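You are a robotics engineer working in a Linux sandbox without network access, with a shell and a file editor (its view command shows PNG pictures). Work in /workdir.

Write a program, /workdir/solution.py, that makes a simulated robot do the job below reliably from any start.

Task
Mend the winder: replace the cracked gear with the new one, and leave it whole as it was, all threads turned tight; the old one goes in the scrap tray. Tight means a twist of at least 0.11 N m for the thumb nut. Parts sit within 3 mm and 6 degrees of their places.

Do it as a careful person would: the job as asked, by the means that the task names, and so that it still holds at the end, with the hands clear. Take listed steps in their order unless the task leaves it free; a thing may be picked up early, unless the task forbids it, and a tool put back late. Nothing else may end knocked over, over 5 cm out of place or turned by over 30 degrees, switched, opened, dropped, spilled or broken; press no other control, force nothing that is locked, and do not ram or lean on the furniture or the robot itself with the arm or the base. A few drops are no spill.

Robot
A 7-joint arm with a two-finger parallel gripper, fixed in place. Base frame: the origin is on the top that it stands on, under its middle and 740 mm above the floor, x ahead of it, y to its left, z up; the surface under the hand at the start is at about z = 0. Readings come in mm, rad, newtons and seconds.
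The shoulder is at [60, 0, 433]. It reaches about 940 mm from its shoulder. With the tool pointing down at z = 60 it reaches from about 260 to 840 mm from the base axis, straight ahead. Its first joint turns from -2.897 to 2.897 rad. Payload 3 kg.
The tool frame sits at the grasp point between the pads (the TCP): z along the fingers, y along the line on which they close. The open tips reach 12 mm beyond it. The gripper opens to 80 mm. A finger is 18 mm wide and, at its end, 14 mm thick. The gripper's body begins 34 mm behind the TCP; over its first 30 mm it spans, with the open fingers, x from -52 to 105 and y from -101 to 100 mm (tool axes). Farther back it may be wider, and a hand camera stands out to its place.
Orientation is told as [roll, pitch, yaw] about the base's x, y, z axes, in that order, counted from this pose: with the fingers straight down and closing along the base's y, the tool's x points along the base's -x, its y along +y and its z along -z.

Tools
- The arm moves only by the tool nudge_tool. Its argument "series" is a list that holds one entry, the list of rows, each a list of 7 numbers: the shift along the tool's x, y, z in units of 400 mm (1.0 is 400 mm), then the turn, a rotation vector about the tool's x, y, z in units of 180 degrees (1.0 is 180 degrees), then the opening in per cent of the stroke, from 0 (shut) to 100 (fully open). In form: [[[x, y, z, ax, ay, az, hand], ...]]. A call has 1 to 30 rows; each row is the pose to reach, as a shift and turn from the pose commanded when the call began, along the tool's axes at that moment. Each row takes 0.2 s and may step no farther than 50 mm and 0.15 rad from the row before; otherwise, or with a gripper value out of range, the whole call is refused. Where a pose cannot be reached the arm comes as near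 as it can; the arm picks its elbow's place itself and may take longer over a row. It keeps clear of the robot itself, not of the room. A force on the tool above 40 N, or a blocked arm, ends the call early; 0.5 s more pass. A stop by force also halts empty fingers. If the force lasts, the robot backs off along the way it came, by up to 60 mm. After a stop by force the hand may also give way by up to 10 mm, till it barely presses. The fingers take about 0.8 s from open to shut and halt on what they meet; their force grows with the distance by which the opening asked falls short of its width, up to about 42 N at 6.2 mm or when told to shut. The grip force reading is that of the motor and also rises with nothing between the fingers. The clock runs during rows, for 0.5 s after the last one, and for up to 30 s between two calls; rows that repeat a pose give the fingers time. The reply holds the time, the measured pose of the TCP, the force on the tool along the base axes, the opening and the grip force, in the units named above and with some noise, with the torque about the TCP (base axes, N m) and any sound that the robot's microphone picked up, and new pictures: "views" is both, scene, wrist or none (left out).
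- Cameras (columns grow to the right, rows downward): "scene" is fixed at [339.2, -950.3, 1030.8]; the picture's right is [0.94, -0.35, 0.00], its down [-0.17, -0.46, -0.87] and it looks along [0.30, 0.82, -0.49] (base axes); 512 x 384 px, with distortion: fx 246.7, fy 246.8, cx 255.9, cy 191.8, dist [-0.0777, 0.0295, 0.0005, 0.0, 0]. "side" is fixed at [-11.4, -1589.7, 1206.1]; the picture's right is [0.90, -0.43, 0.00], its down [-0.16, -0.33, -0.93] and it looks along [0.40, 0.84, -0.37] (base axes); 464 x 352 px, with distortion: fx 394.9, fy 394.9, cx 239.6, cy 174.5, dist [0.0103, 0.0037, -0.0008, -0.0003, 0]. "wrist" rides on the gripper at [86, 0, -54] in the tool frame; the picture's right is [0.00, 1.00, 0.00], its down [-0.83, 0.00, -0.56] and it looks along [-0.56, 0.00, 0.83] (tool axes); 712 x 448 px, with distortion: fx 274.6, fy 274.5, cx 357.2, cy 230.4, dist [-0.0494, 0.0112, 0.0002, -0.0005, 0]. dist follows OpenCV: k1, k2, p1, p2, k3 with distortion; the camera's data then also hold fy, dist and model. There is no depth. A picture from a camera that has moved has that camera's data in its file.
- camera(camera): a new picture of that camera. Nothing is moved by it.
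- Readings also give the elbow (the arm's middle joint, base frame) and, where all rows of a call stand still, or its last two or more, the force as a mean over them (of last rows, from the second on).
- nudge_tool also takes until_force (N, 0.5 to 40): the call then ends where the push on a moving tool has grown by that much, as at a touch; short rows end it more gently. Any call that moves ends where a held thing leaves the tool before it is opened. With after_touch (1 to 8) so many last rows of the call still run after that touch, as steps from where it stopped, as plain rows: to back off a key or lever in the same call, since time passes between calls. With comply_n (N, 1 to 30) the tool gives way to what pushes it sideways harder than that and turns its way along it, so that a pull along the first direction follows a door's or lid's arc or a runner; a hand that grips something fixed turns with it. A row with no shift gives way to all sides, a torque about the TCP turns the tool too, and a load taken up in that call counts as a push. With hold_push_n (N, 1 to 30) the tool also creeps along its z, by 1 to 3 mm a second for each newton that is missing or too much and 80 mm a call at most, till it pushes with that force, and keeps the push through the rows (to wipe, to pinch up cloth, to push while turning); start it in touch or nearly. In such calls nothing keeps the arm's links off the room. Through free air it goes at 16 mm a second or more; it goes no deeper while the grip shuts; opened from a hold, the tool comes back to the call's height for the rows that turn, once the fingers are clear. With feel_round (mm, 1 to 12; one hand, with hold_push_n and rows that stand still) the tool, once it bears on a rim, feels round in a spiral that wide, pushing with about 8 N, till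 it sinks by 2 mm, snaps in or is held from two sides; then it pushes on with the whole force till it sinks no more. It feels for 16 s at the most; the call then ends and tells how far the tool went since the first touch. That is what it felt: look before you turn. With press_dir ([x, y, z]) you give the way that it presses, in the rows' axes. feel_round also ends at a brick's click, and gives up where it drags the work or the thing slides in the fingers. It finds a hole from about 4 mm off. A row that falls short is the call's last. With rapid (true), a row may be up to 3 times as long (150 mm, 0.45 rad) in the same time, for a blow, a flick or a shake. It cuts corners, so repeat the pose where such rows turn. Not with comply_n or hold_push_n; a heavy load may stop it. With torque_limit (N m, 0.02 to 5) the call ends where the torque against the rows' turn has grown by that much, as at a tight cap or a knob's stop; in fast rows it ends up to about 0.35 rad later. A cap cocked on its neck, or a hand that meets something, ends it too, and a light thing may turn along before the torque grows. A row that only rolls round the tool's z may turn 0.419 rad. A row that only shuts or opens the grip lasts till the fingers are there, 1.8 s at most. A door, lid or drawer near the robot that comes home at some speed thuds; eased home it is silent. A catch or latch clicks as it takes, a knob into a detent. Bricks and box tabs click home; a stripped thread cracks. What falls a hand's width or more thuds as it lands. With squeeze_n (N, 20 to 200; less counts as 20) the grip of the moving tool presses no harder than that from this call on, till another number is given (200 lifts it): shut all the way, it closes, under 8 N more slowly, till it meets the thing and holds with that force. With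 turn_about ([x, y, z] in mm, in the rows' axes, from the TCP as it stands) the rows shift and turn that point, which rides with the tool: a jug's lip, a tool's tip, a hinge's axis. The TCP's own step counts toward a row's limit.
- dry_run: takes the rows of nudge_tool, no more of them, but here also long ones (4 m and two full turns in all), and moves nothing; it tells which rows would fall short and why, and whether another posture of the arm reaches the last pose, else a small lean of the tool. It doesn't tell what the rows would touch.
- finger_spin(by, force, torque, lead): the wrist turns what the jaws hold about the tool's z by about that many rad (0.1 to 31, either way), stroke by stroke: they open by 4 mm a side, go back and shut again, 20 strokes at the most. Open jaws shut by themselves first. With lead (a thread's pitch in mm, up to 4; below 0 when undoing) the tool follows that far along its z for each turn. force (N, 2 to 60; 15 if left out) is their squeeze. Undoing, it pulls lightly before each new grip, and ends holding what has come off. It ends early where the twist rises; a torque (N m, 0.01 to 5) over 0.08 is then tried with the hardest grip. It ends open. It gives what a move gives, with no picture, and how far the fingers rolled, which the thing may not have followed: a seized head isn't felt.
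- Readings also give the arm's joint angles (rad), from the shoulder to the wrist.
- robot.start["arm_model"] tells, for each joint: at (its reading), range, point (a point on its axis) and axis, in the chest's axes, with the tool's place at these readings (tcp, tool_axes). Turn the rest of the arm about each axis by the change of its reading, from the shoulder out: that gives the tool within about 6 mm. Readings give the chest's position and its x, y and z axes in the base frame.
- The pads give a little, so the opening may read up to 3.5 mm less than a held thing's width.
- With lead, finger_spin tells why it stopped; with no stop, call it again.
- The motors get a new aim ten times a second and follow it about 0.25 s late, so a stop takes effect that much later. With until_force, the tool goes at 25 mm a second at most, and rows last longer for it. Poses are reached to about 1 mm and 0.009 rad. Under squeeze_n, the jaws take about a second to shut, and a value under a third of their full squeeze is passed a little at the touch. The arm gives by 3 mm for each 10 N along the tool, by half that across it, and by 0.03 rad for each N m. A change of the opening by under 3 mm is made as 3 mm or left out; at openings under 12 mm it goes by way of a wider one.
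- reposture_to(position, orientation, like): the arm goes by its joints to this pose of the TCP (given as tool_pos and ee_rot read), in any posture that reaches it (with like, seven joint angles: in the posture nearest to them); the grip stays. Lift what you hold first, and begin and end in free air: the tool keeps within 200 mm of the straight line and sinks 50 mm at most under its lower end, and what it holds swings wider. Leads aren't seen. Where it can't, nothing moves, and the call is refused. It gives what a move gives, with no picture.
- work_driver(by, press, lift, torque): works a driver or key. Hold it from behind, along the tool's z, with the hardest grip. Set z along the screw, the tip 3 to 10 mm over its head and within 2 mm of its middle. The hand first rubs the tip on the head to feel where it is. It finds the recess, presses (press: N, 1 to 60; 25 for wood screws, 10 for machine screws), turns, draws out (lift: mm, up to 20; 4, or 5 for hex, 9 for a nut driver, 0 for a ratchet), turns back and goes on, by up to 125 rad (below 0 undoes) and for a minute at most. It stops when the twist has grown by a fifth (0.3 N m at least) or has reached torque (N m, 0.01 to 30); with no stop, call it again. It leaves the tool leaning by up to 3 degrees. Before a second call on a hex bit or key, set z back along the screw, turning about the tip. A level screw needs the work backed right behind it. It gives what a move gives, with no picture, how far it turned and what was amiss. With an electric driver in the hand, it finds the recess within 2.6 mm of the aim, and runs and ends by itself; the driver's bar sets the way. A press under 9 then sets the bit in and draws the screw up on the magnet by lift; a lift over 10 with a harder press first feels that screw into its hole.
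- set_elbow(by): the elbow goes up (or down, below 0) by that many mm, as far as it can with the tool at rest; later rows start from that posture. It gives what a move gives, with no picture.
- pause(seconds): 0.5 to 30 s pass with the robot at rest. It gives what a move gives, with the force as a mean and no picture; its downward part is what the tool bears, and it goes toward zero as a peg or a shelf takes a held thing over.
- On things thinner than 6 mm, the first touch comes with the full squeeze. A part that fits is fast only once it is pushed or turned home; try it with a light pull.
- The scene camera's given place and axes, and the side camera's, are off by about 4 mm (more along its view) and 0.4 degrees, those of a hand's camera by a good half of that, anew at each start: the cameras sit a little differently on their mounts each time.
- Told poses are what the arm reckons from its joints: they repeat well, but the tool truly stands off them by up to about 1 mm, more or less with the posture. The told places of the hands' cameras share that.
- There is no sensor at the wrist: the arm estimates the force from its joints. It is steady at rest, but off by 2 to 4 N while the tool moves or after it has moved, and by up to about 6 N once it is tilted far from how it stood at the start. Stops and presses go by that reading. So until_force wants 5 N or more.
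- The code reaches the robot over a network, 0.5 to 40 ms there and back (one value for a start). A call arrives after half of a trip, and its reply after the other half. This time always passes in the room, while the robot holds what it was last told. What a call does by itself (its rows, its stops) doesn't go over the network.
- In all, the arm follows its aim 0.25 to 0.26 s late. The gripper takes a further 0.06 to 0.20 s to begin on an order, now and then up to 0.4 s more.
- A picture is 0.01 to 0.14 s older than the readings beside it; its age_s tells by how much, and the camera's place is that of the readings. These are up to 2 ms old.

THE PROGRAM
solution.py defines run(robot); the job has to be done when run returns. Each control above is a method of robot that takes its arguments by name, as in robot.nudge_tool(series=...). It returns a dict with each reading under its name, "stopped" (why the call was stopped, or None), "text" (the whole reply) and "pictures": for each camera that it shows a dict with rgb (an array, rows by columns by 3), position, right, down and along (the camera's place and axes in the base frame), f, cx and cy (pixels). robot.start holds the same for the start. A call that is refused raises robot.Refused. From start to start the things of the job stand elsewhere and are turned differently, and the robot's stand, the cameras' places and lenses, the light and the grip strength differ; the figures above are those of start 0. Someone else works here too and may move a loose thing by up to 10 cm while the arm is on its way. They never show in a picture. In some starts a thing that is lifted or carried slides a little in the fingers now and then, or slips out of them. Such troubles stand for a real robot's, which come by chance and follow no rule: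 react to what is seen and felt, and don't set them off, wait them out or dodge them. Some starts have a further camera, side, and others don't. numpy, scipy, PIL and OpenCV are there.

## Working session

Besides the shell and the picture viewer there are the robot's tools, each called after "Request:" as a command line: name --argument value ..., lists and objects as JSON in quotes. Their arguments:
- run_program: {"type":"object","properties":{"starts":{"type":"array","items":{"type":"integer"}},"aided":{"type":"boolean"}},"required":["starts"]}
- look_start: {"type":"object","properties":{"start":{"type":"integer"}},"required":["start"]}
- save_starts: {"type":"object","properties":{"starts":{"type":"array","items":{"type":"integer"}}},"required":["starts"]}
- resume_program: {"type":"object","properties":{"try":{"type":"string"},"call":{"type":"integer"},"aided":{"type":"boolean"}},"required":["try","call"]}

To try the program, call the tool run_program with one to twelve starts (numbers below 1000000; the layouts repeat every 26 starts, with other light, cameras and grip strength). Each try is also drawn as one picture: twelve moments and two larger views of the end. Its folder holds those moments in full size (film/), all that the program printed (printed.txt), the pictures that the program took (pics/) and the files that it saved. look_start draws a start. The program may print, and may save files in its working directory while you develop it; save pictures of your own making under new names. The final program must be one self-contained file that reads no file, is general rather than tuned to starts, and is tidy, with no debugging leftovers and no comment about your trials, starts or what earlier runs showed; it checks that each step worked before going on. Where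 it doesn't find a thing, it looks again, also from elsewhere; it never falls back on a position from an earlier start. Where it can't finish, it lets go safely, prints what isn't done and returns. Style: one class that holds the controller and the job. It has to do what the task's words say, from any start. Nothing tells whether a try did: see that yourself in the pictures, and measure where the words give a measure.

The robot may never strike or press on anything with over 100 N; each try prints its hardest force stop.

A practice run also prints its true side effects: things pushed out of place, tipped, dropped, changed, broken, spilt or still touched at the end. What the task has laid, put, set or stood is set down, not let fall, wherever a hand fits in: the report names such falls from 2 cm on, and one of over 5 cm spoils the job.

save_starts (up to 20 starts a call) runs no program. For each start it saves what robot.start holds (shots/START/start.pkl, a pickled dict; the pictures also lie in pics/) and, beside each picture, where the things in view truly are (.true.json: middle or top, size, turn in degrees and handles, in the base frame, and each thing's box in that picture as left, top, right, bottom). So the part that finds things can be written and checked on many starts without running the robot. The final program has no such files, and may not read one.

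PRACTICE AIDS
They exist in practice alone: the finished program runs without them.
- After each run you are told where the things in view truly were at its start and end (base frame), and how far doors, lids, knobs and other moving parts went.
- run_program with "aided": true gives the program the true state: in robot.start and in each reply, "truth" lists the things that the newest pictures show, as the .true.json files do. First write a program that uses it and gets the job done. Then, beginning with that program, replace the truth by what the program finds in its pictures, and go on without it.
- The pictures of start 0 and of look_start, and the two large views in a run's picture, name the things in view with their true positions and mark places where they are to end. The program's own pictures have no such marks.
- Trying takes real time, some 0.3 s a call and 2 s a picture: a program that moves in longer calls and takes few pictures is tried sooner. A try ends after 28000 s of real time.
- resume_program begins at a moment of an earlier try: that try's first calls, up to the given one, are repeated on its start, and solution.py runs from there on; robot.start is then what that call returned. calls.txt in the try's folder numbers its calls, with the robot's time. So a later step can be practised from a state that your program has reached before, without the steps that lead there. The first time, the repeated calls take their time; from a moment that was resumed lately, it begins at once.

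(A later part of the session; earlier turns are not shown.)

```bash
cd /workdir && ls && wc -l src/*.py dev/*.py && cat src/a_head.py
```

```text
__pycache__
dev
pics
runs
shots
solution.py
src
start0
   193 src/a_head.py
   337 src/b_vis.py
   170 src/c_robot.py
   777 src/d_job.py
    53 dev/base.py
    21 dev/col.py
    12 dev/crop.py
    15 dev/ed.py
    30 dev/exp.py
    29 dev/geo.py
    81 dev/geofit.py
    13 dev/lay.py
    39 dev/lib.py
    32 dev/maps.py
    12 dev/pk.py
     6 dev/run0.py
    36 dev/shapes.py
    15 dev/sm.py
    13 dev/summ.py
    18 dev/t.py
     7 dev/t2.py
   258 dev/vis.py
    95 dev/w0.py
    69 dev/wrap.py
    25 dev/x1.py
    29 dev/x2.py
  2385 total
"""Mends the winder: takes it apart, scraps the cracked gear and builds it up again on the new one.

Lengths are in mm and angles in rad; a pose is a 4 x 4 matrix in the robot's base frame. Things are
found by their colours, then measured by fitting their outlines to the wrist camera's pictures.
"""
from itertools import chain, islice
from operator import itemgetter
from types import SimpleNamespace as Record

import cv2
import numpy as np
from scipy.spatial import ConvexHull
from scipy.spatial.transform import Rotation

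COLOURS = {
    'table': (118, 140, 172), 'plate': (115, 80, 62), 'brass': (160, 120, 35),
    'steel': (160, 158, 162), 'yellow': (182, 148, 70), 'white': (220, 220, 218),
    'red': (162, 62, 57), 'wood': (170, 128, 86), 'green': (48, 88, 66),
    'hole': (35, 24, 14), 'bore': (62, 58, 50), 'tray': (106, 110, 115), 'finger': (50, 50, 52)}
STUFF = {name: number for number, name in enumerate(COLOURS)}


# Poses

def turn(vector):
    return cv2.Rodrigues(np.array(vector, float))[0]


def pose(position=(0, 0, 0), axes=np.eye(3)):
    matrix = np.eye(4)
    matrix[:3, :3], matrix[:3, 3] = axes, position
    return matrix


def upright(position, yaw):
    return pose(position, turn([0, 0, yaw]))


def raised(matrix, height):
    return pose([0, 0, height]) @ matrix


def apply(matrix, points):
    return np.asarray(points, float) @ matrix[:3, :3].T + matrix[:3, 3]


def yaw_of(matrix):
    return np.arctan2(matrix[1, 0], matrix[0, 0])


def tilt_of(matrix):
    return np.arccos(np.clip(matrix[2, 2], -1, 1))


def wrap(angle, period=2 * np.pi):
    return (angle + period / 2) % period - period / 2


def apart(first, second):
    """The distance and the angle between two poses."""
    return (np.linalg.norm(first[:3, 3] - second[:3, 3]),
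            Rotation.from_matrix(first[:3, :3].T @ second[:3, :3]).magnitude())


# Shapes: a shape is a list of convex bodies, each of one stuff

def solid(stuff, points):
    """A convex body with its face planes and its edges."""
    points = np.asarray(points, float)
    hull = ConvexHull(points)
    planes = hull.equations
    face, corner = np.nonzero(hull.neighbors > np.arange(len(planes))[:, None])
    other = hull.neighbors[face, corner]
    sharp = (planes[face, :3] * planes[other, :3]).sum(1) < 0.99999
    face, corner, other = face[sharp], corner[sharp], other[sharp]
    ends = np.stack([hull.simplices[face, (corner + k) % 3] for k in (1, 2)], 1)
    middle = (points.min(0) + points.max(0)) / 2
    return Record(stuff=stuff, points=points, ends=ends, middle=middle,
                  sides=np.stack([planes[face], planes[other]], 1),
                  planes=np.unique(planes.round(6), axis=0),
                  radius=np.linalg.norm(points - middle, axis=1).max())


def lathe(stuff, profile, at=(0, 0), sides=32):
    """A round body from (radius, height) pairs."""
    angles = np.arange(sides) * 2 * np.pi / sides
    return solid(stuff, [(at[0] + r * np.cos(a), at[1] + r * np.sin(a), z) for r, z in profile for a in angles])


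def block(stuff, xs, ys, profile):
    """A square-cornered body from (inset, height) pairs."""
    return solid(stuff, [(x + i * inset, y + j * inset, z) for inset, z in profile
                         for x, i in zip(xs, (1, -1)) for y, j in zip(ys, (1, -1))])


def moved(shape, matrix):
    return [solid(body.stuff, apply(matrix, body.points)) for body in shape]


def ring_of(body, count, phase=0.0):
    return [moved([body], upright((0, 0, 0), 2 * np.pi * (k + phase) / count))[0] for k in range(count)]


def plate_shape():
    """The winder's foot, with the gear's axle at the origin and the bobbin's behind it."""
    return ([block('plate', (-205, 114.8), (-52, 52), [(2.7, 0), (0, 2.7), (0, 14.1), (1.3, 17.2), (4.4, 18.5)]),
             lathe('steel', [(4, 21), (4, 66)], sides=16),
             lathe('steel', [(3, 66), (3, 74.2), (2.3, 74.9)], sides=16),
             lathe('steel', [(4, 21), (4, 68), (2.5, 70)], (-81, 0), 16)]
            + [lathe('brass', [(12, 18.5), (12, 21)], (x, 0), 24) for x in (0, -81)]
            + [lathe('steel', [(5.5, 18.5), (5.5, 19), (3.3, 19.1)], (x, y), 16)
               for x in (-191.7, 101.4) for y in (-38, 38)])


def gear_shape(stuff, bore):
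    tooth = [(r, side * half, z) for r, full, tapered in ((55, 3.6, 2.0), (62.7, 1.0, 0.55)) for side in (-1, 1)
             for half, z in ((tapered, 0), (full, 3.1), (full, 8.8), (tapered, 11.9))]
    return [lathe(stuff, [(57, 0), (57, 11.9)], sides=80), lathe(stuff, [(14.5, 11.9), (14.5, 35.5)]),
            block(stuff, (-7.8, 7.8), (-7.8, 7.8), [(0, 35.5), (0, 42), (0.8, 44)]),
            block(bore, (-4.33, 4.33), (-4.33, 4.33), [(0, 44), (0, 44.05)])] + ring_of(solid(stuff, tooth), 40)


def bobbin_shape():
    return [lathe('red', [(21, 0), (21, 16.5)], sides=14), lathe('red', [(46, 16.5), (46, 20.7)], sides=64),
            lathe('wood', [(20.2, 20.7), (15.25, 108.9), (13.6, 112)])]


def crank_shape():
    return (ring_of(block('green', (8.35, 14.9), (-14.9, 14.9), [(0, 0), (0, 9.4)]), 4)
            + [block('green', (14.9, 55), (-7.8, 7.8), [(0, 0.4), (0, 9)]),
               lathe('wood', [(5.6, 9), (8.9, 15.2), (8.9, 42.1), (7.7, 44.7)], (45.3, 0), 24)])


def nut_shape():
    """Eight lobes, with a flat between two of them facing each axis."""
    cos, sin = np.cos(np.pi / 8), np.sin(np.pi / 8)
    lobe = [point for inset, z in ((0, 4.5), (0, 15.9), (1.9, 18)) for side in (-1, 1) for point in (
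        (13.65 - inset, side * 0.95, z), ((12.65 - inset) * cos, side * (12.65 - inset) * sin, z))]
    return (ring_of(solid('brass', lobe + [(0, 0, 4.5), (0, 0, 18)]), 8, 0.5)
            + [lathe('brass', [(9.3, 0), (9.3, 4.5)], sides=16), lathe('hole', [(3, 18), (3, 18.05)], sides=16)])


def tray_shape():
    end = np.array([(74, 70, 0), (79, 70, 0), (80, 74, 22), (83.5, 74, 22)])
    wall, corner = solid('tray', [*end, *end * [1, -1, 1]]), solid('tray', [*end, *end[:, [1, 0, 2]], (81, 81, 22)])
    return ring_of(wall, 4) + ring_of(corner, 4) + [block('tray', (-76, 76), (-76, 76), [(0, 0), (0, 4)]),
                                                    block('white', (-45, 45), (16, 44), [(0, 4), (0, 4.1)])]


def finger_shape(gap):
    """The fingers in the tool frame, a little oversize: they hide what lies behind them."""
    links = ([(0, 13, 10.5), (16, 13, 10.5), (0, -13, 10.5), (19, -13, 10.5)],
             [(2, -13, 11), (19, -13, 11), (2, -45, 14), (34, -45, 14)])
    return [solid('finger', [(end * half, side * (gap / 2 + y), z) for y, z, half in link for end in (-1, 1)])
            for side in (-1, 1) for link in links]


def corners_of(thing):
    return apply(thing.pose, np.concatenate([body.points for body in thing.shape]))


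# Maps of the table

CELL = 4.0
MAP_POINTS = np.mgrid[-1100:1100:CELL, -1100:1100:CELL, 0:1].transpose(1, 2, 3, 0)[:, :, 0]


def cells_of(points):
    return np.clip(np.round((points[..., :2] - MAP_POINTS[0, 0, :2]) / CELL).astype(int), 0, len(MAP_POINTS) - 1)


def read_map(chart, points):
    cells = cells_of(points)
    return chart[cells[..., 0], cells[..., 1]]


def distance_to(mask):
    return cv2.distanceTransform((~mask).astype(np.uint8), cv2.DIST_L2, 5) * CELL


def widened(chart, radius):
    size = 2 * int(radius / CELL) + 1
    return cv2.dilate(chart, cv2.getStructuringElement(cv2.MORPH_ELLIPSE, (size, size)))


def height_map(things):
    heights = np.zeros(MAP_POINTS.shape[:2], np.float32)
    bodies = [apply(thing.pose, body.points) for thing in things for body in thing.shape]
    for points in sorted(bodies, key=lambda body: body[:, 2].max()):
        cv2.fillConvexPoly(heights, cv2.convexHull(cells_of(points)[:, ::-1].astype(np.int32)), points[:, 2].max())
    return heights
```

```bash
cd /workdir && cat src/c_robot.py
```

```text
# The robot

FIRST_JOINT = np.array([60.0, 0.0])
DOWN = np.diag([-1.0, 1.0, -1.0])
REACH = 762
HAND_UNDERSIDE = np.array([(x, y, -34) for x in (-26, -9, 9, 26) for y in np.linspace(-101, 101, 13)]
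                          + [(x, y, -51) for x in (-52, 45, 65, 85, 104) for y in np.linspace(-45, 45, 6)]
                          + [(55 * np.cos(a), 55 * np.sin(a), z) for a in np.arange(8) * np.pi / 4 for z in (-110, -200)])
STAND_SPAN = np.array([(-200, -125), (150, 215)])
STAND = Record(shape=[block('finger', *STAND_SPAN.T, [(0, 70), (0, 100)])], pose=np.eye(4))


def hand_pose(position, heading, lean=0.0):
    """The tool pointing down with its camera facing along heading, and leaning its fingers that way."""
    return pose(position, turn([0, 0, heading]) @ turn([0, -lean, 0]) @ DOWN)


def heading_of(tool):
    return yaw_of(tool[:3, :3] @ DOWN)


def backed(tool, distance):
    return tool @ pose([0, 0, -distance])


def bearing_of(point):
    return np.arctan2(point[1] - FIRST_JOINT[1], point[0] - FIRST_JOINT[0])


def radius_of(point):
    return np.linalg.norm(point[..., :2] - FIRST_JOINT, axis=-1)


def point_at(radius, bearing, height):
    return np.array([*(FIRST_JOINT + radius * np.array([np.cos(bearing), np.sin(bearing)])), height])


def to_polar(tool):
    """Radius, bearing, height, two tilts and the twist, which is counted within the last joint's range."""
    bearing = bearing_of(tool[:3, 3])
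    axes = turn([0, 0, -bearing]) @ tool[:3, :3] @ DOWN
    tilt = np.array([-axes[1, 2], axes[0, 2], 0]) / np.sinc(tilt_of(axes) / np.pi)
    twist = wrap(yaw_of(turn(-tilt) @ axes) - np.pi / 4) + np.pi / 4
    return np.array([radius_of(tool[:3, 3]), bearing, tool[2, 3], tilt[0], tilt[1], twist])


def from_polar(polar):
    axes = turn([0, 0, polar[1]]) @ turn([polar[3], polar[4], 0]) @ turn([0, 0, polar[5]]) @ DOWN
    return pose(point_at(*polar[:3]), axes)


def paced(path, step):
    """Points along a polar path that are a row apart."""
    poses = [from_polar(point) for point in path]
    progress = np.cumsum([0] + [max(distance / step, angle / 0.13) for distance, angle in map(apart, poses, poses[1:])])
    marks = np.linspace(0, progress[-1], int(progress[-1]) + 2)[1:]
    return np.column_stack([np.interp(marks, progress, column) for column in path.T])


def off_stand(point):
    """The level step from the robot's stand to a point."""
    return np.append(point[:2] - np.clip(point[:2], *STAND_SPAN), 0)


def clearance(heights, tool, points):
    """The least height above the map of points that ride with the tool."""
    points = apply(tool, points)
    return (points[:, 2] - read_map(heights, points)).min()


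def hand_points(gap):
    """The low points of the hand with its fingertips, in the tool's frame."""
    tips = [(x, side * (gap / 2 + y), 12) for x in (-9, 9) for y in (0, 14) for side in (-1, 1)]
    return np.concatenate([HAND_UNDERSIDE, tips])


def wrist_of(tool):
    flange = apply(tool, [0, 0, -207])
    outward = np.cross(tool[:3, 2], turn([0, 0, bearing_of(flange)])[:, 1])
    return flange - 88 * outward / np.linalg.norm(outward)


def cramp(tool):
    """By how much the wrist would be nearer to the shoulder than the folded elbow allows."""
    return max(220 - np.linalg.norm(wrist_of(tool) - [*FIRST_JOINT, 433]), 0)


def eased(tool):
    """A pose for looking, moved away from the robot till the arm has room."""
    return from_polar(to_polar(tool) + [1.3 * cramp(tool), 0, 0, 0, 0, 0])


def effort(heights, tool, points):
    """A cost for a pose of the hand: awkward for the arm, or with its points too near to something."""
    twist = to_polar(tool)[5]
    return (abs(twist - 0.2) + 8 * max(abs(twist - np.pi / 4) - 2.3, 0) + 2 * tilt_of(tool[:3, :3] @ DOWN)
            + 0.04 * cramp(raised(tool, 45)) + 0.1 * max(110 - wrist_of(tool)[2], 0)
            + 0.7 * max(3 - clearance(heights, tool, points), 0))


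# The job's things

def holds(point, rise, headings, leans, depths=(0,)):
    """Poses of the hand round a point of a part; the more it leans, the more the point rises."""
    return [backed(hand_pose(np.add(point, [0, 0, rise * abs(lean)]), heading, lean), depth)
            for heading in headings for lean in leans for depth in depths]


def part(shape, seat, entry, grasp, width, symmetry, usual, slanted, most_turn):
    """A part of the winder.

    seat: its place on the plate; entry: how far above that it meets its axle; grasp, width: where the fingers
    close, and on what width; symmetry: how many of its yaws are as good as one another; usual, slanted: its holds
    when it stands and when it has fallen over; most_turn: how far the hand can tip it in one of the latter.
    """
    return Record(shape=shape, seat=np.array(seat, float), entry=entry, grasp=np.array(grasp, float), width=width,
                  symmetry=symmetry, usual=usual, slanted=slanted, most_turn=most_turn, pose=None)


def known_things():
    any_way, flats, leans = np.arange(-12, 12) * np.pi / 12, (np.arange(8) + 0.5) * np.pi / 4, (0, -0.3, -0.55)
    hub, spindle, handle, lobes, slants = (0, 0, 26), (0, 0, 95), (45.3, 0, 35), (0, 0, 18), np.linspace(-1, 1, 15)
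    gear = (0, 0, 21), 54, hub, 29.5, 4, holds(hub, 6, any_way, leans), holds(hub, 6, any_way, 0.55 * slants), 1.4
    things = {
        'cracked gear': part(gear_shape('yellow', 'hole'), *gear),
        'new gear': part(gear_shape('white', 'bore'), *gear),
        'bobbin': part(bobbin_shape(), (-81, 0, 21), 49, spindle, 32, 1, holds(spindle, 0, any_way, [0]),
                       holds(spindle, -6, any_way, 1.2 * slants, (0, 5)), 1.95),
        'crank': part(crank_shape(), (0, 0, 56.3), 18.5, handle, 17.5, 1, holds(handle, -6, any_way[5:20], leans),
                      holds(handle, -6, any_way, slants, (0, 5, 9)), 1.5),
        'nut': part(nut_shape(), (0, 0, 67), 8, lobes, 25.4, 8, holds(lobes, 0, flats, [0]),
                    holds(lobes, -6, flats, slants, (0, 4, 8)), 1.3),
        'plate': Record(shape=plate_shape(), symmetry=1, pose=None),
        'guide': Record(shape=[lathe('steel', [(13, 18.5), (13, 92)], (-162, 0), 8)], pose=None),
        'tray': Record(shape=tray_shape(), symmetry=1, pose=None)}
    whole = sum((moved(things[name].shape, at_rest(name, things[name].seat)) for name in FITTED), plate_shape())
    return dict(things, winder=Record(shape=whole, symmetry=1, pose=None))


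def tipped(angle):
    """The crank, drooping over the edge of the gear's hub."""
    return pose([14.5, 0, 0], turn([0, angle, 0])) @ pose([-14.5, 0, 0])


def at_rest(name, seat):
    """A part's pose on the plate."""
    return pose(seat) @ tipped(0.07 if name == 'crank' else 0)


FITTED = ('cracked gear', 'bobbin', 'crank', 'nut')
SURVEY_HEIGHT = 380
TRAY_FLOOR = 4
PITCH = 1.0
GEAR_TEETH, PINION_TEETH = 40, 14
SWING = np.pi / 4
MOST_STROKES = 40
LIGHT_SQUEEZE, FULL_SQUEEZE = 20, 200
TIGHT = 0.3
ATTEMPTS = 5
RIPPLE = {'cracked gear': np.pi / 20, 'new gear': np.pi / 20, 'nut': np.pi / 4}
FOUND = 0.55
RESTING = (6, 6, 0.7, 0.004, 0.004, 0.15)
LOOSE = (3, 3, 3, 0.08, 0.08, 0.15)
FALLEN = (5, 5, 5, 0.2, 0.2, 0.2)


class Trouble(Exception):
    """A step did not work; it may be tried again."""
```

```bash
cd /workdir && sed -n 1,400p src/d_job.py
```

```text
class WinderMender:
    """Drives the arm, keeps track of the things on the table and does the job."""

    def __init__(self, robot):
        self.robot = robot
        self.mount = np.eye(4)
        self.opening = 80.0
        self.held = None
        self.in_hand = None
        self.lost = None
        self.stuck = False
        self.things = known_things()
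        self.seats = {}
        self.heading = None
        self.table = np.zeros(MAP_POINTS.shape[:2], bool)
        self.clutter = np.zeros(MAP_POINTS.shape[:2], np.float32)
        self.take_reading(robot.start)

    # Moving

    def take_reading(self, reply):
        self.reply = reply
        self.tool = pose(reply['tool_pos'], Rotation.from_euler('xyz', reply['ee_rot']).as_matrix() @ DOWN)
        if self.held:
            self.things[self.held].pose = self.tool @ self.in_hand
            if reply['finger_gap'] < self.things[self.held].width - 6:
                self.lost, self.held = self.held, None
                raise Trouble(f'the {self.lost} slipped out of the fingers')

    def row(self, offset=np.eye(4)):
        """A row for a pose that is given in the tool's frame."""
        spin = Rotation.from_matrix(offset[:3, :3]).as_rotvec()
        return [float(value) for value in (*offset[:3, 3] / 400, *spin / np.pi, self.opening / 0.8)]

    def send(self, rows, **options):
        """Runs rows and tells whether they were stopped."""
        self.take_reading(self.robot.nudge_tool(series=[rows], **options))
        return bool(self.reply['stopped'])

    def follow(self, poses, **options):
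        for first in range(0, len(poses), 20):
            back = np.linalg.inv(self.tool)
            if self.send([self.row(back @ target) for target in poses[first:first + 20]], **options):
                return True
        return False

    def move(self, target, step=30, **options):
        """Goes straight to a pose and tells whether it was stopped on the way."""
        distance, angle = apart(self.tool, target)
        count = int(max(distance / step, angle / 0.13)) + 1
        spin = Rotation.from_matrix(target[:3, :3] @ self.tool[:3, :3].T).as_rotvec()
        return self.follow([pose(self.tool[:3, 3] + share * (target[:3, 3] - self.tool[:3, 3]),
                                 turn(share * spin) @ self.tool[:3, :3])
                            for share in np.arange(1, count + 1) / count], **options)

    def rise(self, height, step=20, **options):
        return self.move(raised(self.tool, height), step, **options)

    def route(self, target):
        """A way to a pose round the robot and over all that stands between, bowed to keep low and over bare table."""
        heights, room, underside = self.relief(), self.room(), self.underside()
        start, end = to_polar(self.tool), to_polar(target)
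        scale = np.array([1, (start[0] + end[0]) / 2, 1, 100, 100, 100])
        chord = (end - start) * scale
        shares = np.linspace(0, 1, int(np.linalg.norm(chord) / 7) + 2)
        along, routes = shares * np.linalg.norm(np.delete(chord, 2)), []
        for bow in (0, -0.1, 0.1, -0.2, 0.2, -0.35, 0.35):
            aside = np.array([chord[1], -chord[0], 0, 0, 0, 0]) * bow
            path = start + (np.outer(shares, chord) + np.outer(np.sin(np.pi * shares), aside)) / scale
            poses = [from_polar(point) for point in path]
            least = path[:, 2] + 22 - [clearance(heights, tool, underside) for tool in poses]
            kept = [0, -1] if self.held else slice(None)
            least[kept] = np.maximum(least, path[:, 2])[kept]
            path[:, 2] = (least - 1.2 * np.maximum(np.abs(along[:, None] - along) - 15, 0)).max(1)
            cost = 0.02 * np.maximum(path[:, 0] - max(start[0], end[0], 680), 0)
            cost += [0.02 * cramp(from_polar(point)) for point in path]
            if self.held:
                cost += 0.03 * np.maximum(70 - read_map(room, np.array(poses)[:, :3, 3]), 0)
            path = np.vstack([start, path])
            routes.append((np.linalg.norm(np.diff(path, axis=0) * scale, axis=1) @ (1 + cost), path))
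        return min(routes, key=itemgetter(0))[1]

    def travel(self, target):
        path = paced(self.route(target), 18 if self.held else 35)
        stopped = False
        for leg in np.array_split(path, int(np.ptp(path[:, 1]) / 0.8) + 1):
            stopped = stopped or self.follow([from_polar(point) for point in leg])
            self.raise_elbow()
        if stopped or self.move(target, 15) or apart(self.tool, target)[0] > 8:
            self.stuck = True
            raise Trouble('the arm did not get through')

    def raise_elbow(self):
        """The elbow drifts aside as the arm swings round; this brings it back over the arm."""
        aside = turn([0, 0, -bearing_of(self.tool[:3, 3])])[1] @ (self.reply['elbow'] - point_at(0, 0, 0))
        if abs(aside) > 55 and not cramp(self.tool):
            self.take_reading(self.robot.set_elbow(by=100))

    def grip(self, opening):
        self.opening = opening
        self.send([self.row()] * 2)

    def can_reach(self, *targets):
        ends = [to_polar(target) for target in (self.tool, *targets)]
        path = np.concatenate([np.linspace(start, end, 6)[1:] for start, end in zip(ends, ends[1:])])
        rows = [self.row(np.linalg.inv(self.tool) @ from_polar(point)) for point in path]
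        return not self.robot.dry_run(series=[rows]).get('would fall short')

    # The map

    def placed(self, *left_out):
        return [thing for name, thing in self.things.items() if thing.pose is not None and name not in left_out]

    def relief(self, *left_out):
        """The heights of all that stands on the table, widened by a margin."""
        heights = height_map(self.placed(self.held, *left_out) + [STAND])
        return widened(np.maximum(heights, self.clutter), 8)

    def room(self, *left_out):
        """For each place on the table, how far it is to the next thing or edge."""
        return distance_to(~self.table | (height_map(self.placed(self.held, *left_out) + [STAND]) > 0))

    def underside(self):
        """The low points of the hand and its load, in the tool's frame."""
        points = [hand_points(self.reply['finger_gap'])]
        if self.held:
            corners = corners_of(Record(shape=self.things[self.held].shape, pose=np.eye(4)))
            points += [apply(self.in_hand, corners * [share, share, 1]) for share in (0.3, 0.65, 1)]
        return np.concatenate(points)

    def chart_table(self, views):
        """Marks the table's free top; what else stands on it counts as tall if it is broad, but not over the winder."""
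        seen, free = np.zeros_like(self.table), height_map(self.placed()) > 0
        shaded = np.zeros_like(seen)
        for view in views:
            pixels = project(view, MAP_POINTS)
            inside = sample((~hidden(view, [])).astype(np.float32), pixels, 0) > 0.99
            plain = sample((~hidden(view, self.placed() + [STAND])).astype(np.float32), pixels, 0) > 0.99
            free |= plain & (sample(likeness(view, STUFF['table']), pixels, 0) > 0.35)
            shaded |= inside & ~plain
            seen |= plain
        free = cv2.medianBlur((free | shaded & ~seen).astype(np.uint8), 5)
        labels = cv2.connectedComponents(free)[1]
        self.table = labels == read_map(labels, self.things['winder'].pose[:3, 3])
        span = cv2.fillConvexPoly(np.zeros_like(free), cv2.convexHull(cv2.findNonZero(self.table.astype(np.uint8))), 1)
        depth = distance_to(self.table | ~seen) * span
        walls = np.minimum(5 * widened(depth, 90), 280) * (widened(depth, 16) > 0)
        funnel = 2.5 * np.maximum(distance_to(height_map([self.things['winder']]) > 0) - 40, 0)
        self.clutter = np.minimum(walls, funnel)

    # Seeing

    def look(self):
        self.send([self.row()], views='wrist')
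        fingers = Record(shape=finger_shape(self.reply['finger_gap']), pose=self.tool)
        return make_view(self.reply['pictures']['wrist'], self.mount, [fingers, STAND])

    def overview(self, point, height=SURVEY_HEIGHT):
        """Looks steeply down on a point."""
        radius, bearing = np.clip(radius_of(point) + 20, 300, 680), np.clip(bearing_of(point), -1.7, 1.7)
        self.travel(hand_pose(point_at(radius, bearing, height), bearing, np.interp(radius, (300, 680), (-0.55, -0.15))))
        return self.look()

    def overviews(self):
        """Views of the whole table, the nearest first."""
        points = [point_at(radius, bearing, 0) for radius, count in ((330, 4), (640, 5))
                  for bearing in np.linspace(-1.35, 1.35, count)]
        while points:
            nearest = np.argmin([np.linalg.norm(point[:2] - self.tool[:2, 3]) for point in points])
            yield self.overview(points.pop(nearest))

    def measure(self, name, views, spread=None, guess=None, reaches=(8, 4, 2, 2)):
        """Fits a thing to pictures, from a guess and from the poses that are easily taken for it."""
        thing = self.things[name]
        guess = thing.pose if guess is None else guess
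        guesses, spread = [guess], spread or (RESTING if tilt_of(guess) < 0.03 else LOOSE)
        if name == 'crank' and name != self.held and self.on_axle(name, guess):
            seat = upright(self.seats[name][:3, 3], yaw_of(guess))
            guesses, spread = [seat @ tipped(angle) for angle in (0.07, 0.25, 0.43, 0.6)], LOOSE
        elif name in RIPPLE and reaches[0] > 2:
            guesses.append(guess @ upright((0, 0, 0), RIPPLE[name] / 2))
        elif name == 'bobbin' and tilt_of(guess) < 0.2:
            spread = (*spread[:5], 1e-4)
        results = [fit(views, Record(shape=thing.shape, pose=start), self.placed(name), spread, reaches)
                   for start in guesses]
        return max(results, key=lambda result: result.match + 0.03 * (result is results[0]))

    def on_axle(self, name, place):
        if name not in self.seats:
            return False
        offset = (place - self.seats[name])[:3, 3]
        return np.linalg.norm(offset[:2]) < 5 and offset[2] > -4

    def square_up(self, view):
        """The new gear's teeth tell its yaw but for whole teeth; the square on its hub tells those."""
        gear = self.things['new gear']
        around = self.placed('new gear') + [Record(shape=gear.shape[:2], pose=gear.pose)]
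        square = [solid('steel', gear.shape[2].points), gear.shape[3]]
        poses = [gear.pose @ upright((0, 0, 0), teeth * np.pi / 20) for teeth in range(-5, 5)]
        gear.pose = max(poses, key=lambda guess: fit([view], Record(shape=square, pose=guess), around,
                                                     (0.3,) * 3 + (1e-3,) * 3, (2, 2)).match)

    def seek(self, name, view, middle, radius):
        """Searches a picture for a thing that stands on the table."""
        thing = self.things[name]
        turns = {'tray': 48, 'crank': 36, 'winder': 72, 'nut': 2}.get(name, 1)
        yaws = np.arange(turns) * 2 * np.pi / thing.symmetry / turns
        results = [self.measure(name, [view], RESTING, peak.pose, (10, 6, 3, 2))
                   for peak in sweep(view, thing.shape, np.eye(4), middle, radius, yaws)]
        return max(results, key=lambda result: result.match, default=Record(match=0, pose=None))

    def locate(self, name):
        """Measures a thing where it was last, or else searches for it; tells whether it was still there."""
        result = self.measure(name, [self.look()])
        if result.match < FOUND:
            self.search(name)
            return False
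        self.things[name].pose = result.pose
        return True

    def search(self, name):
        """Looks for a thing round its last place, then farther out, then all over the table."""
        place = self.things[name].pose[:3, 3]
        self.rise(max(180 - self.tool[2, 3], 0))
        if self.examine(name, place, 130) or self.examine(name, place, 260):
            return
        for view in self.overviews():
            glimpse = self.seek(name, view, view.camera[:3, 3], 450)
            if glimpse.match > 0.6 * FOUND and self.examine(name, glimpse.pose[:3, 3], 80):
                return
        raise Trouble(f'the {name} was not found')

    def examine(self, name, middle, radius):
        """Looks at a place from three sides and tells whether a thing lies there, whichever way up."""
        thing, across = self.things[name], turn([0, 0, bearing_of(middle)]) @ [0, 100, 0]
        views = [self.overview(middle + side * across, 120 + radius * 0.8) for side in (-1, 1, 0)]
        if name == 'tray':
            results = [self.seek(name, view, middle, radius) for view in views]
        else:
            guesses = rummage(views, thing.shape, self.placed(name), self.table, middle, radius)
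            results = [self.measure(name, views, FALLEN, guess) for guess in guesses]
        results = [result for result in results if result.match >= FOUND
                   and corners_of(Record(shape=thing.shape, pose=result.pose))[:, 2].min() > -5]
        if not results:
            return False
        thing.pose = max(results, key=lambda result: result.match * result.found).pose
        if tilt_of(thing.pose) < 0.12 and abs(thing.pose[2, 3]) < 3:
            thing.pose = upright([*thing.pose[:2, 3], 0], yaw_of(thing.pose))
        return True

    def measure_load(self):
        """Measures how the held part sits in the fingers."""
        name, view = self.held, self.look()
        thing = self.things[name]
        result = self.measure(name, [view], LOOSE, reaches=(12, 8, 4, 2, 2))
        if result.match < FOUND:
            raise Trouble(f'the {name} does not sit well in the fingers')
        thing.pose = result.pose
        if name == 'new gear':
            self.square_up(view)
        self.in_hand = np.linalg.inv(self.tool) @ thing.pose
        return view

    def survey(self):
        """Looks over the table from above till the winder, the new gear and the tray are found."""
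        self.grip(80)
        self.rise(max(SURVEY_HEIGHT - self.tool[2, 3], 0))
        missing, views, fresh = ['winder', 'new gear', 'tray'], [], self.overviews()
        for number in range(20):
            if number == len(views):
                views += islice(fresh, 1)
            for view in views[number:number + 1]:
                for name in list(missing):
                    glimpse = self.seek(name, view, view.camera[:3, 3], 550)
                    if glimpse.match > 0.6 * FOUND:
                        views.append(self.overview(glimpse.pose[:3, 3]))
                        result = self.seek(name, views[-1], glimpse.pose[:3, 3], 120)
                        if result.match >= FOUND:
                            self.things[name].pose = result.pose
                            missing.remove(name)
            if not missing:
                return self.chart_table(views)
        raise Trouble(f'the {missing[0]} was not found')

    def study_winder(self):
        """Measures the winder, and with it the camera's true place on the hand, from several sides."""
        winder = self.things['winder']
        winder.pose = upright([*winder.pose[:2, 3], 0], yaw_of(winder.pose))
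        above = apply(winder.pose, [-35, 0, 180])
        self.heading = min(yaw_of(winder.pose) + np.array([0, np.pi]),
                           key=lambda heading: abs(to_polar(hand_pose(above, heading))[5] - 0.3))
        views = []
        for swing, lean in ((0, -0.45), (-0.8, 0), (0, 0.1), (0.8, 0)):
            self.travel(eased(hand_pose(above, self.heading + swing, lean)))
            views.append(self.look())
        result = fit(views, winder, self.placed('winder'), (6, 6, 0.01, 1e-4, 1e-4, 0.1), (12, 8, 4, 2, 2), self.mount)
        if result.match < FOUND:
            raise Trouble('the winder could not be measured')
        self.mount, winder.pose = result.mount, None
        self.things['plate'].pose = self.things['guide'].pose = result.pose
        for name in FITTED:
            self.things[name].pose = result.pose @ at_rest(name, self.things[name].seat)
        for name, thing in self.things.items():
            if hasattr(thing, 'seat'):
                self.seats[name] = upright(apply(result.pose, thing.seat), yaw_of(result.pose))

    # Taking and putting

    def plan_grasp(self, name, goals, choices):
        """The easiest pose of the hand at a part from which it can also be brought to one of its goals."""
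        thing, heights, plans = self.things[name], self.relief(name), []
        points = hand_points(thing.width + 20)
        for hold in choices:
            grasp = thing.pose @ hold
            if grasp[2, 2] < -0.3:
                cost, end = min(((effort(heights, goal @ hold, points), goal @ hold) for goal in goals), key=itemgetter(0))
                plans.append((cost + effort(heights, grasp, points), grasp, end))
        for _, grasp, end in sorted(plans, key=itemgetter(0))[:25]:
            if self.can_reach(backed(grasp, 60), grasp, raised(grasp, 60), raised(end, 60), end):
                return grasp
        raise Trouble(f'the {name} is out of reach')

    def hover(self, name):
        """How far the hand stands back from a grasp, to see the part with the fingers well clear of it."""
        thing = self.things[name]
        return corners_of(thing)[:, 2].max() - apply(thing.pose, thing.grasp)[2] + 45

    def pick(self, name, goals):
        thing, fallen = self.things[name], self.has_fallen(name)
        for _ in range(4):
            if name == 'new gear' and radius_of(thing.pose[:3, 3]) > REACH:
                self.draw_nearer(name)
            grasp, expected = self.plan_grasp(name, goals, thing.slanted if fallen else thing.usual), thing.pose
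            self.grip(thing.width + 24)
            self.travel(backed(grasp, self.hover(name)))
            if self.locate(name):
                better = thing.pose @ np.linalg.inv(expected) @ grasp
                if apart(better, grasp)[0] < 8 and self.close_in(name, better):
                    self.take_hold(name)
                    return self.lift_out(name)
            if self.has_fallen(name) != fallen:
                raise Trouble(f'the {name} lies differently')
        raise Trouble(f'the fingers did not get round the {name}')

    def close_in(self, name, grasp):
        """Puts the open fingers round a part and tells whether it is between them."""
        thing, hover = self.things[name], self.hover(name)
        if not (self.move(backed(grasp, hover - 28), 15) or self.move(grasp, 4, until_force=8)):
            result = self.measure(name, [self.look()])
            shift = apply(result.pose, thing.grasp) - apply(thing.pose, thing.grasp)
            if result.match >= FOUND and np.linalg.norm(shift) < 5:
                thing.pose, miss = result.pose, grasp[:3, 3] + shift - self.tool[:3, 3]
                if np.linalg.norm(miss[:2]) > 0.8:
                    self.move(pose(miss) @ self.tool)
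                return True
        self.move(backed(grasp, hover), 15)
        return False

    def take_hold(self, name):
        thing = self.things[name]
        self.grip(0)
        if abs(self.reply['finger_gap'] - thing.width) > 4:
            raise Trouble(f'the fingers missed the {name}')
        if name == 'bobbin' and self.on_axle(name, thing.pose):
            self.reckon_pinion()
        self.held, self.in_hand = name, np.linalg.inv(self.tool) @ thing.pose
        self.measure_load()

    def reckon_pinion(self):
        """The bobbin's teeth are hidden; how it is turned on its axle follows from the gear that drives it."""
        bobbin, yaw = self.things['bobbin'], yaw_of(self.seats['bobbin'])
        name = next(name for name in ('cracked gear', 'new gear') if self.on_axle(name, self.things[name].pose))
        turned = wrap(yaw_of(self.measure(name, [self.look()]).pose) - yaw, 2 * np.pi / GEAR_TEETH)
        bobbin.pose = upright(bobbin.pose[:3, 3], yaw - turned * GEAR_TEETH / PINION_TEETH)

    def lift_out(self, name):
        """Lifts the load straight off its axle, or off the table and out from under the stand."""
        thing, seat = self.things[name], self.seats[name]
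        position = thing.pose[:3, 3]
        if self.on_axle(name, thing.pose):
            if tilt_of(thing.pose) > 0.04:
                self.bring(upright([*seat[:2, 3], max(position[2], seat[2, 3] + 2)], yaw_of(thing.pose)), 1.5)
            for _ in range(3):
                if not self.rise(seat[2, 3] + thing.entry + 8 - thing.pose[2, 3], 3, until_force=15):
                    return
            raise Trouble(f'the {name} does not come off')
        self.rise(15, 5)
        away = off_stand(position)
        short = np.linalg.norm(corners_of(thing)[:, :2] - position[:2], axis=1).max() + 20 - np.linalg.norm(away)
        if short > 0:
            self.move(pose(away / np.linalg.norm(away) * short) @ self.tool, 8)

    def carry(self, goals, height):
        """Brings the load over the easiest of its goals; returns that goal and the view from there."""
        heights, points = self.relief(), hand_points(self.things[self.held].width + 20)
        for _ in range(3):
            to_tool = np.linalg.inv(self.in_hand)
            ranked = sorted(goals, key=lambda goal: effort(heights, goal @ to_tool, points))
            goal = next((goal for goal in ranked[:12]
                         if self.can_reach(raised(goal @ to_tool, height), goal @ to_tool)), None)
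```

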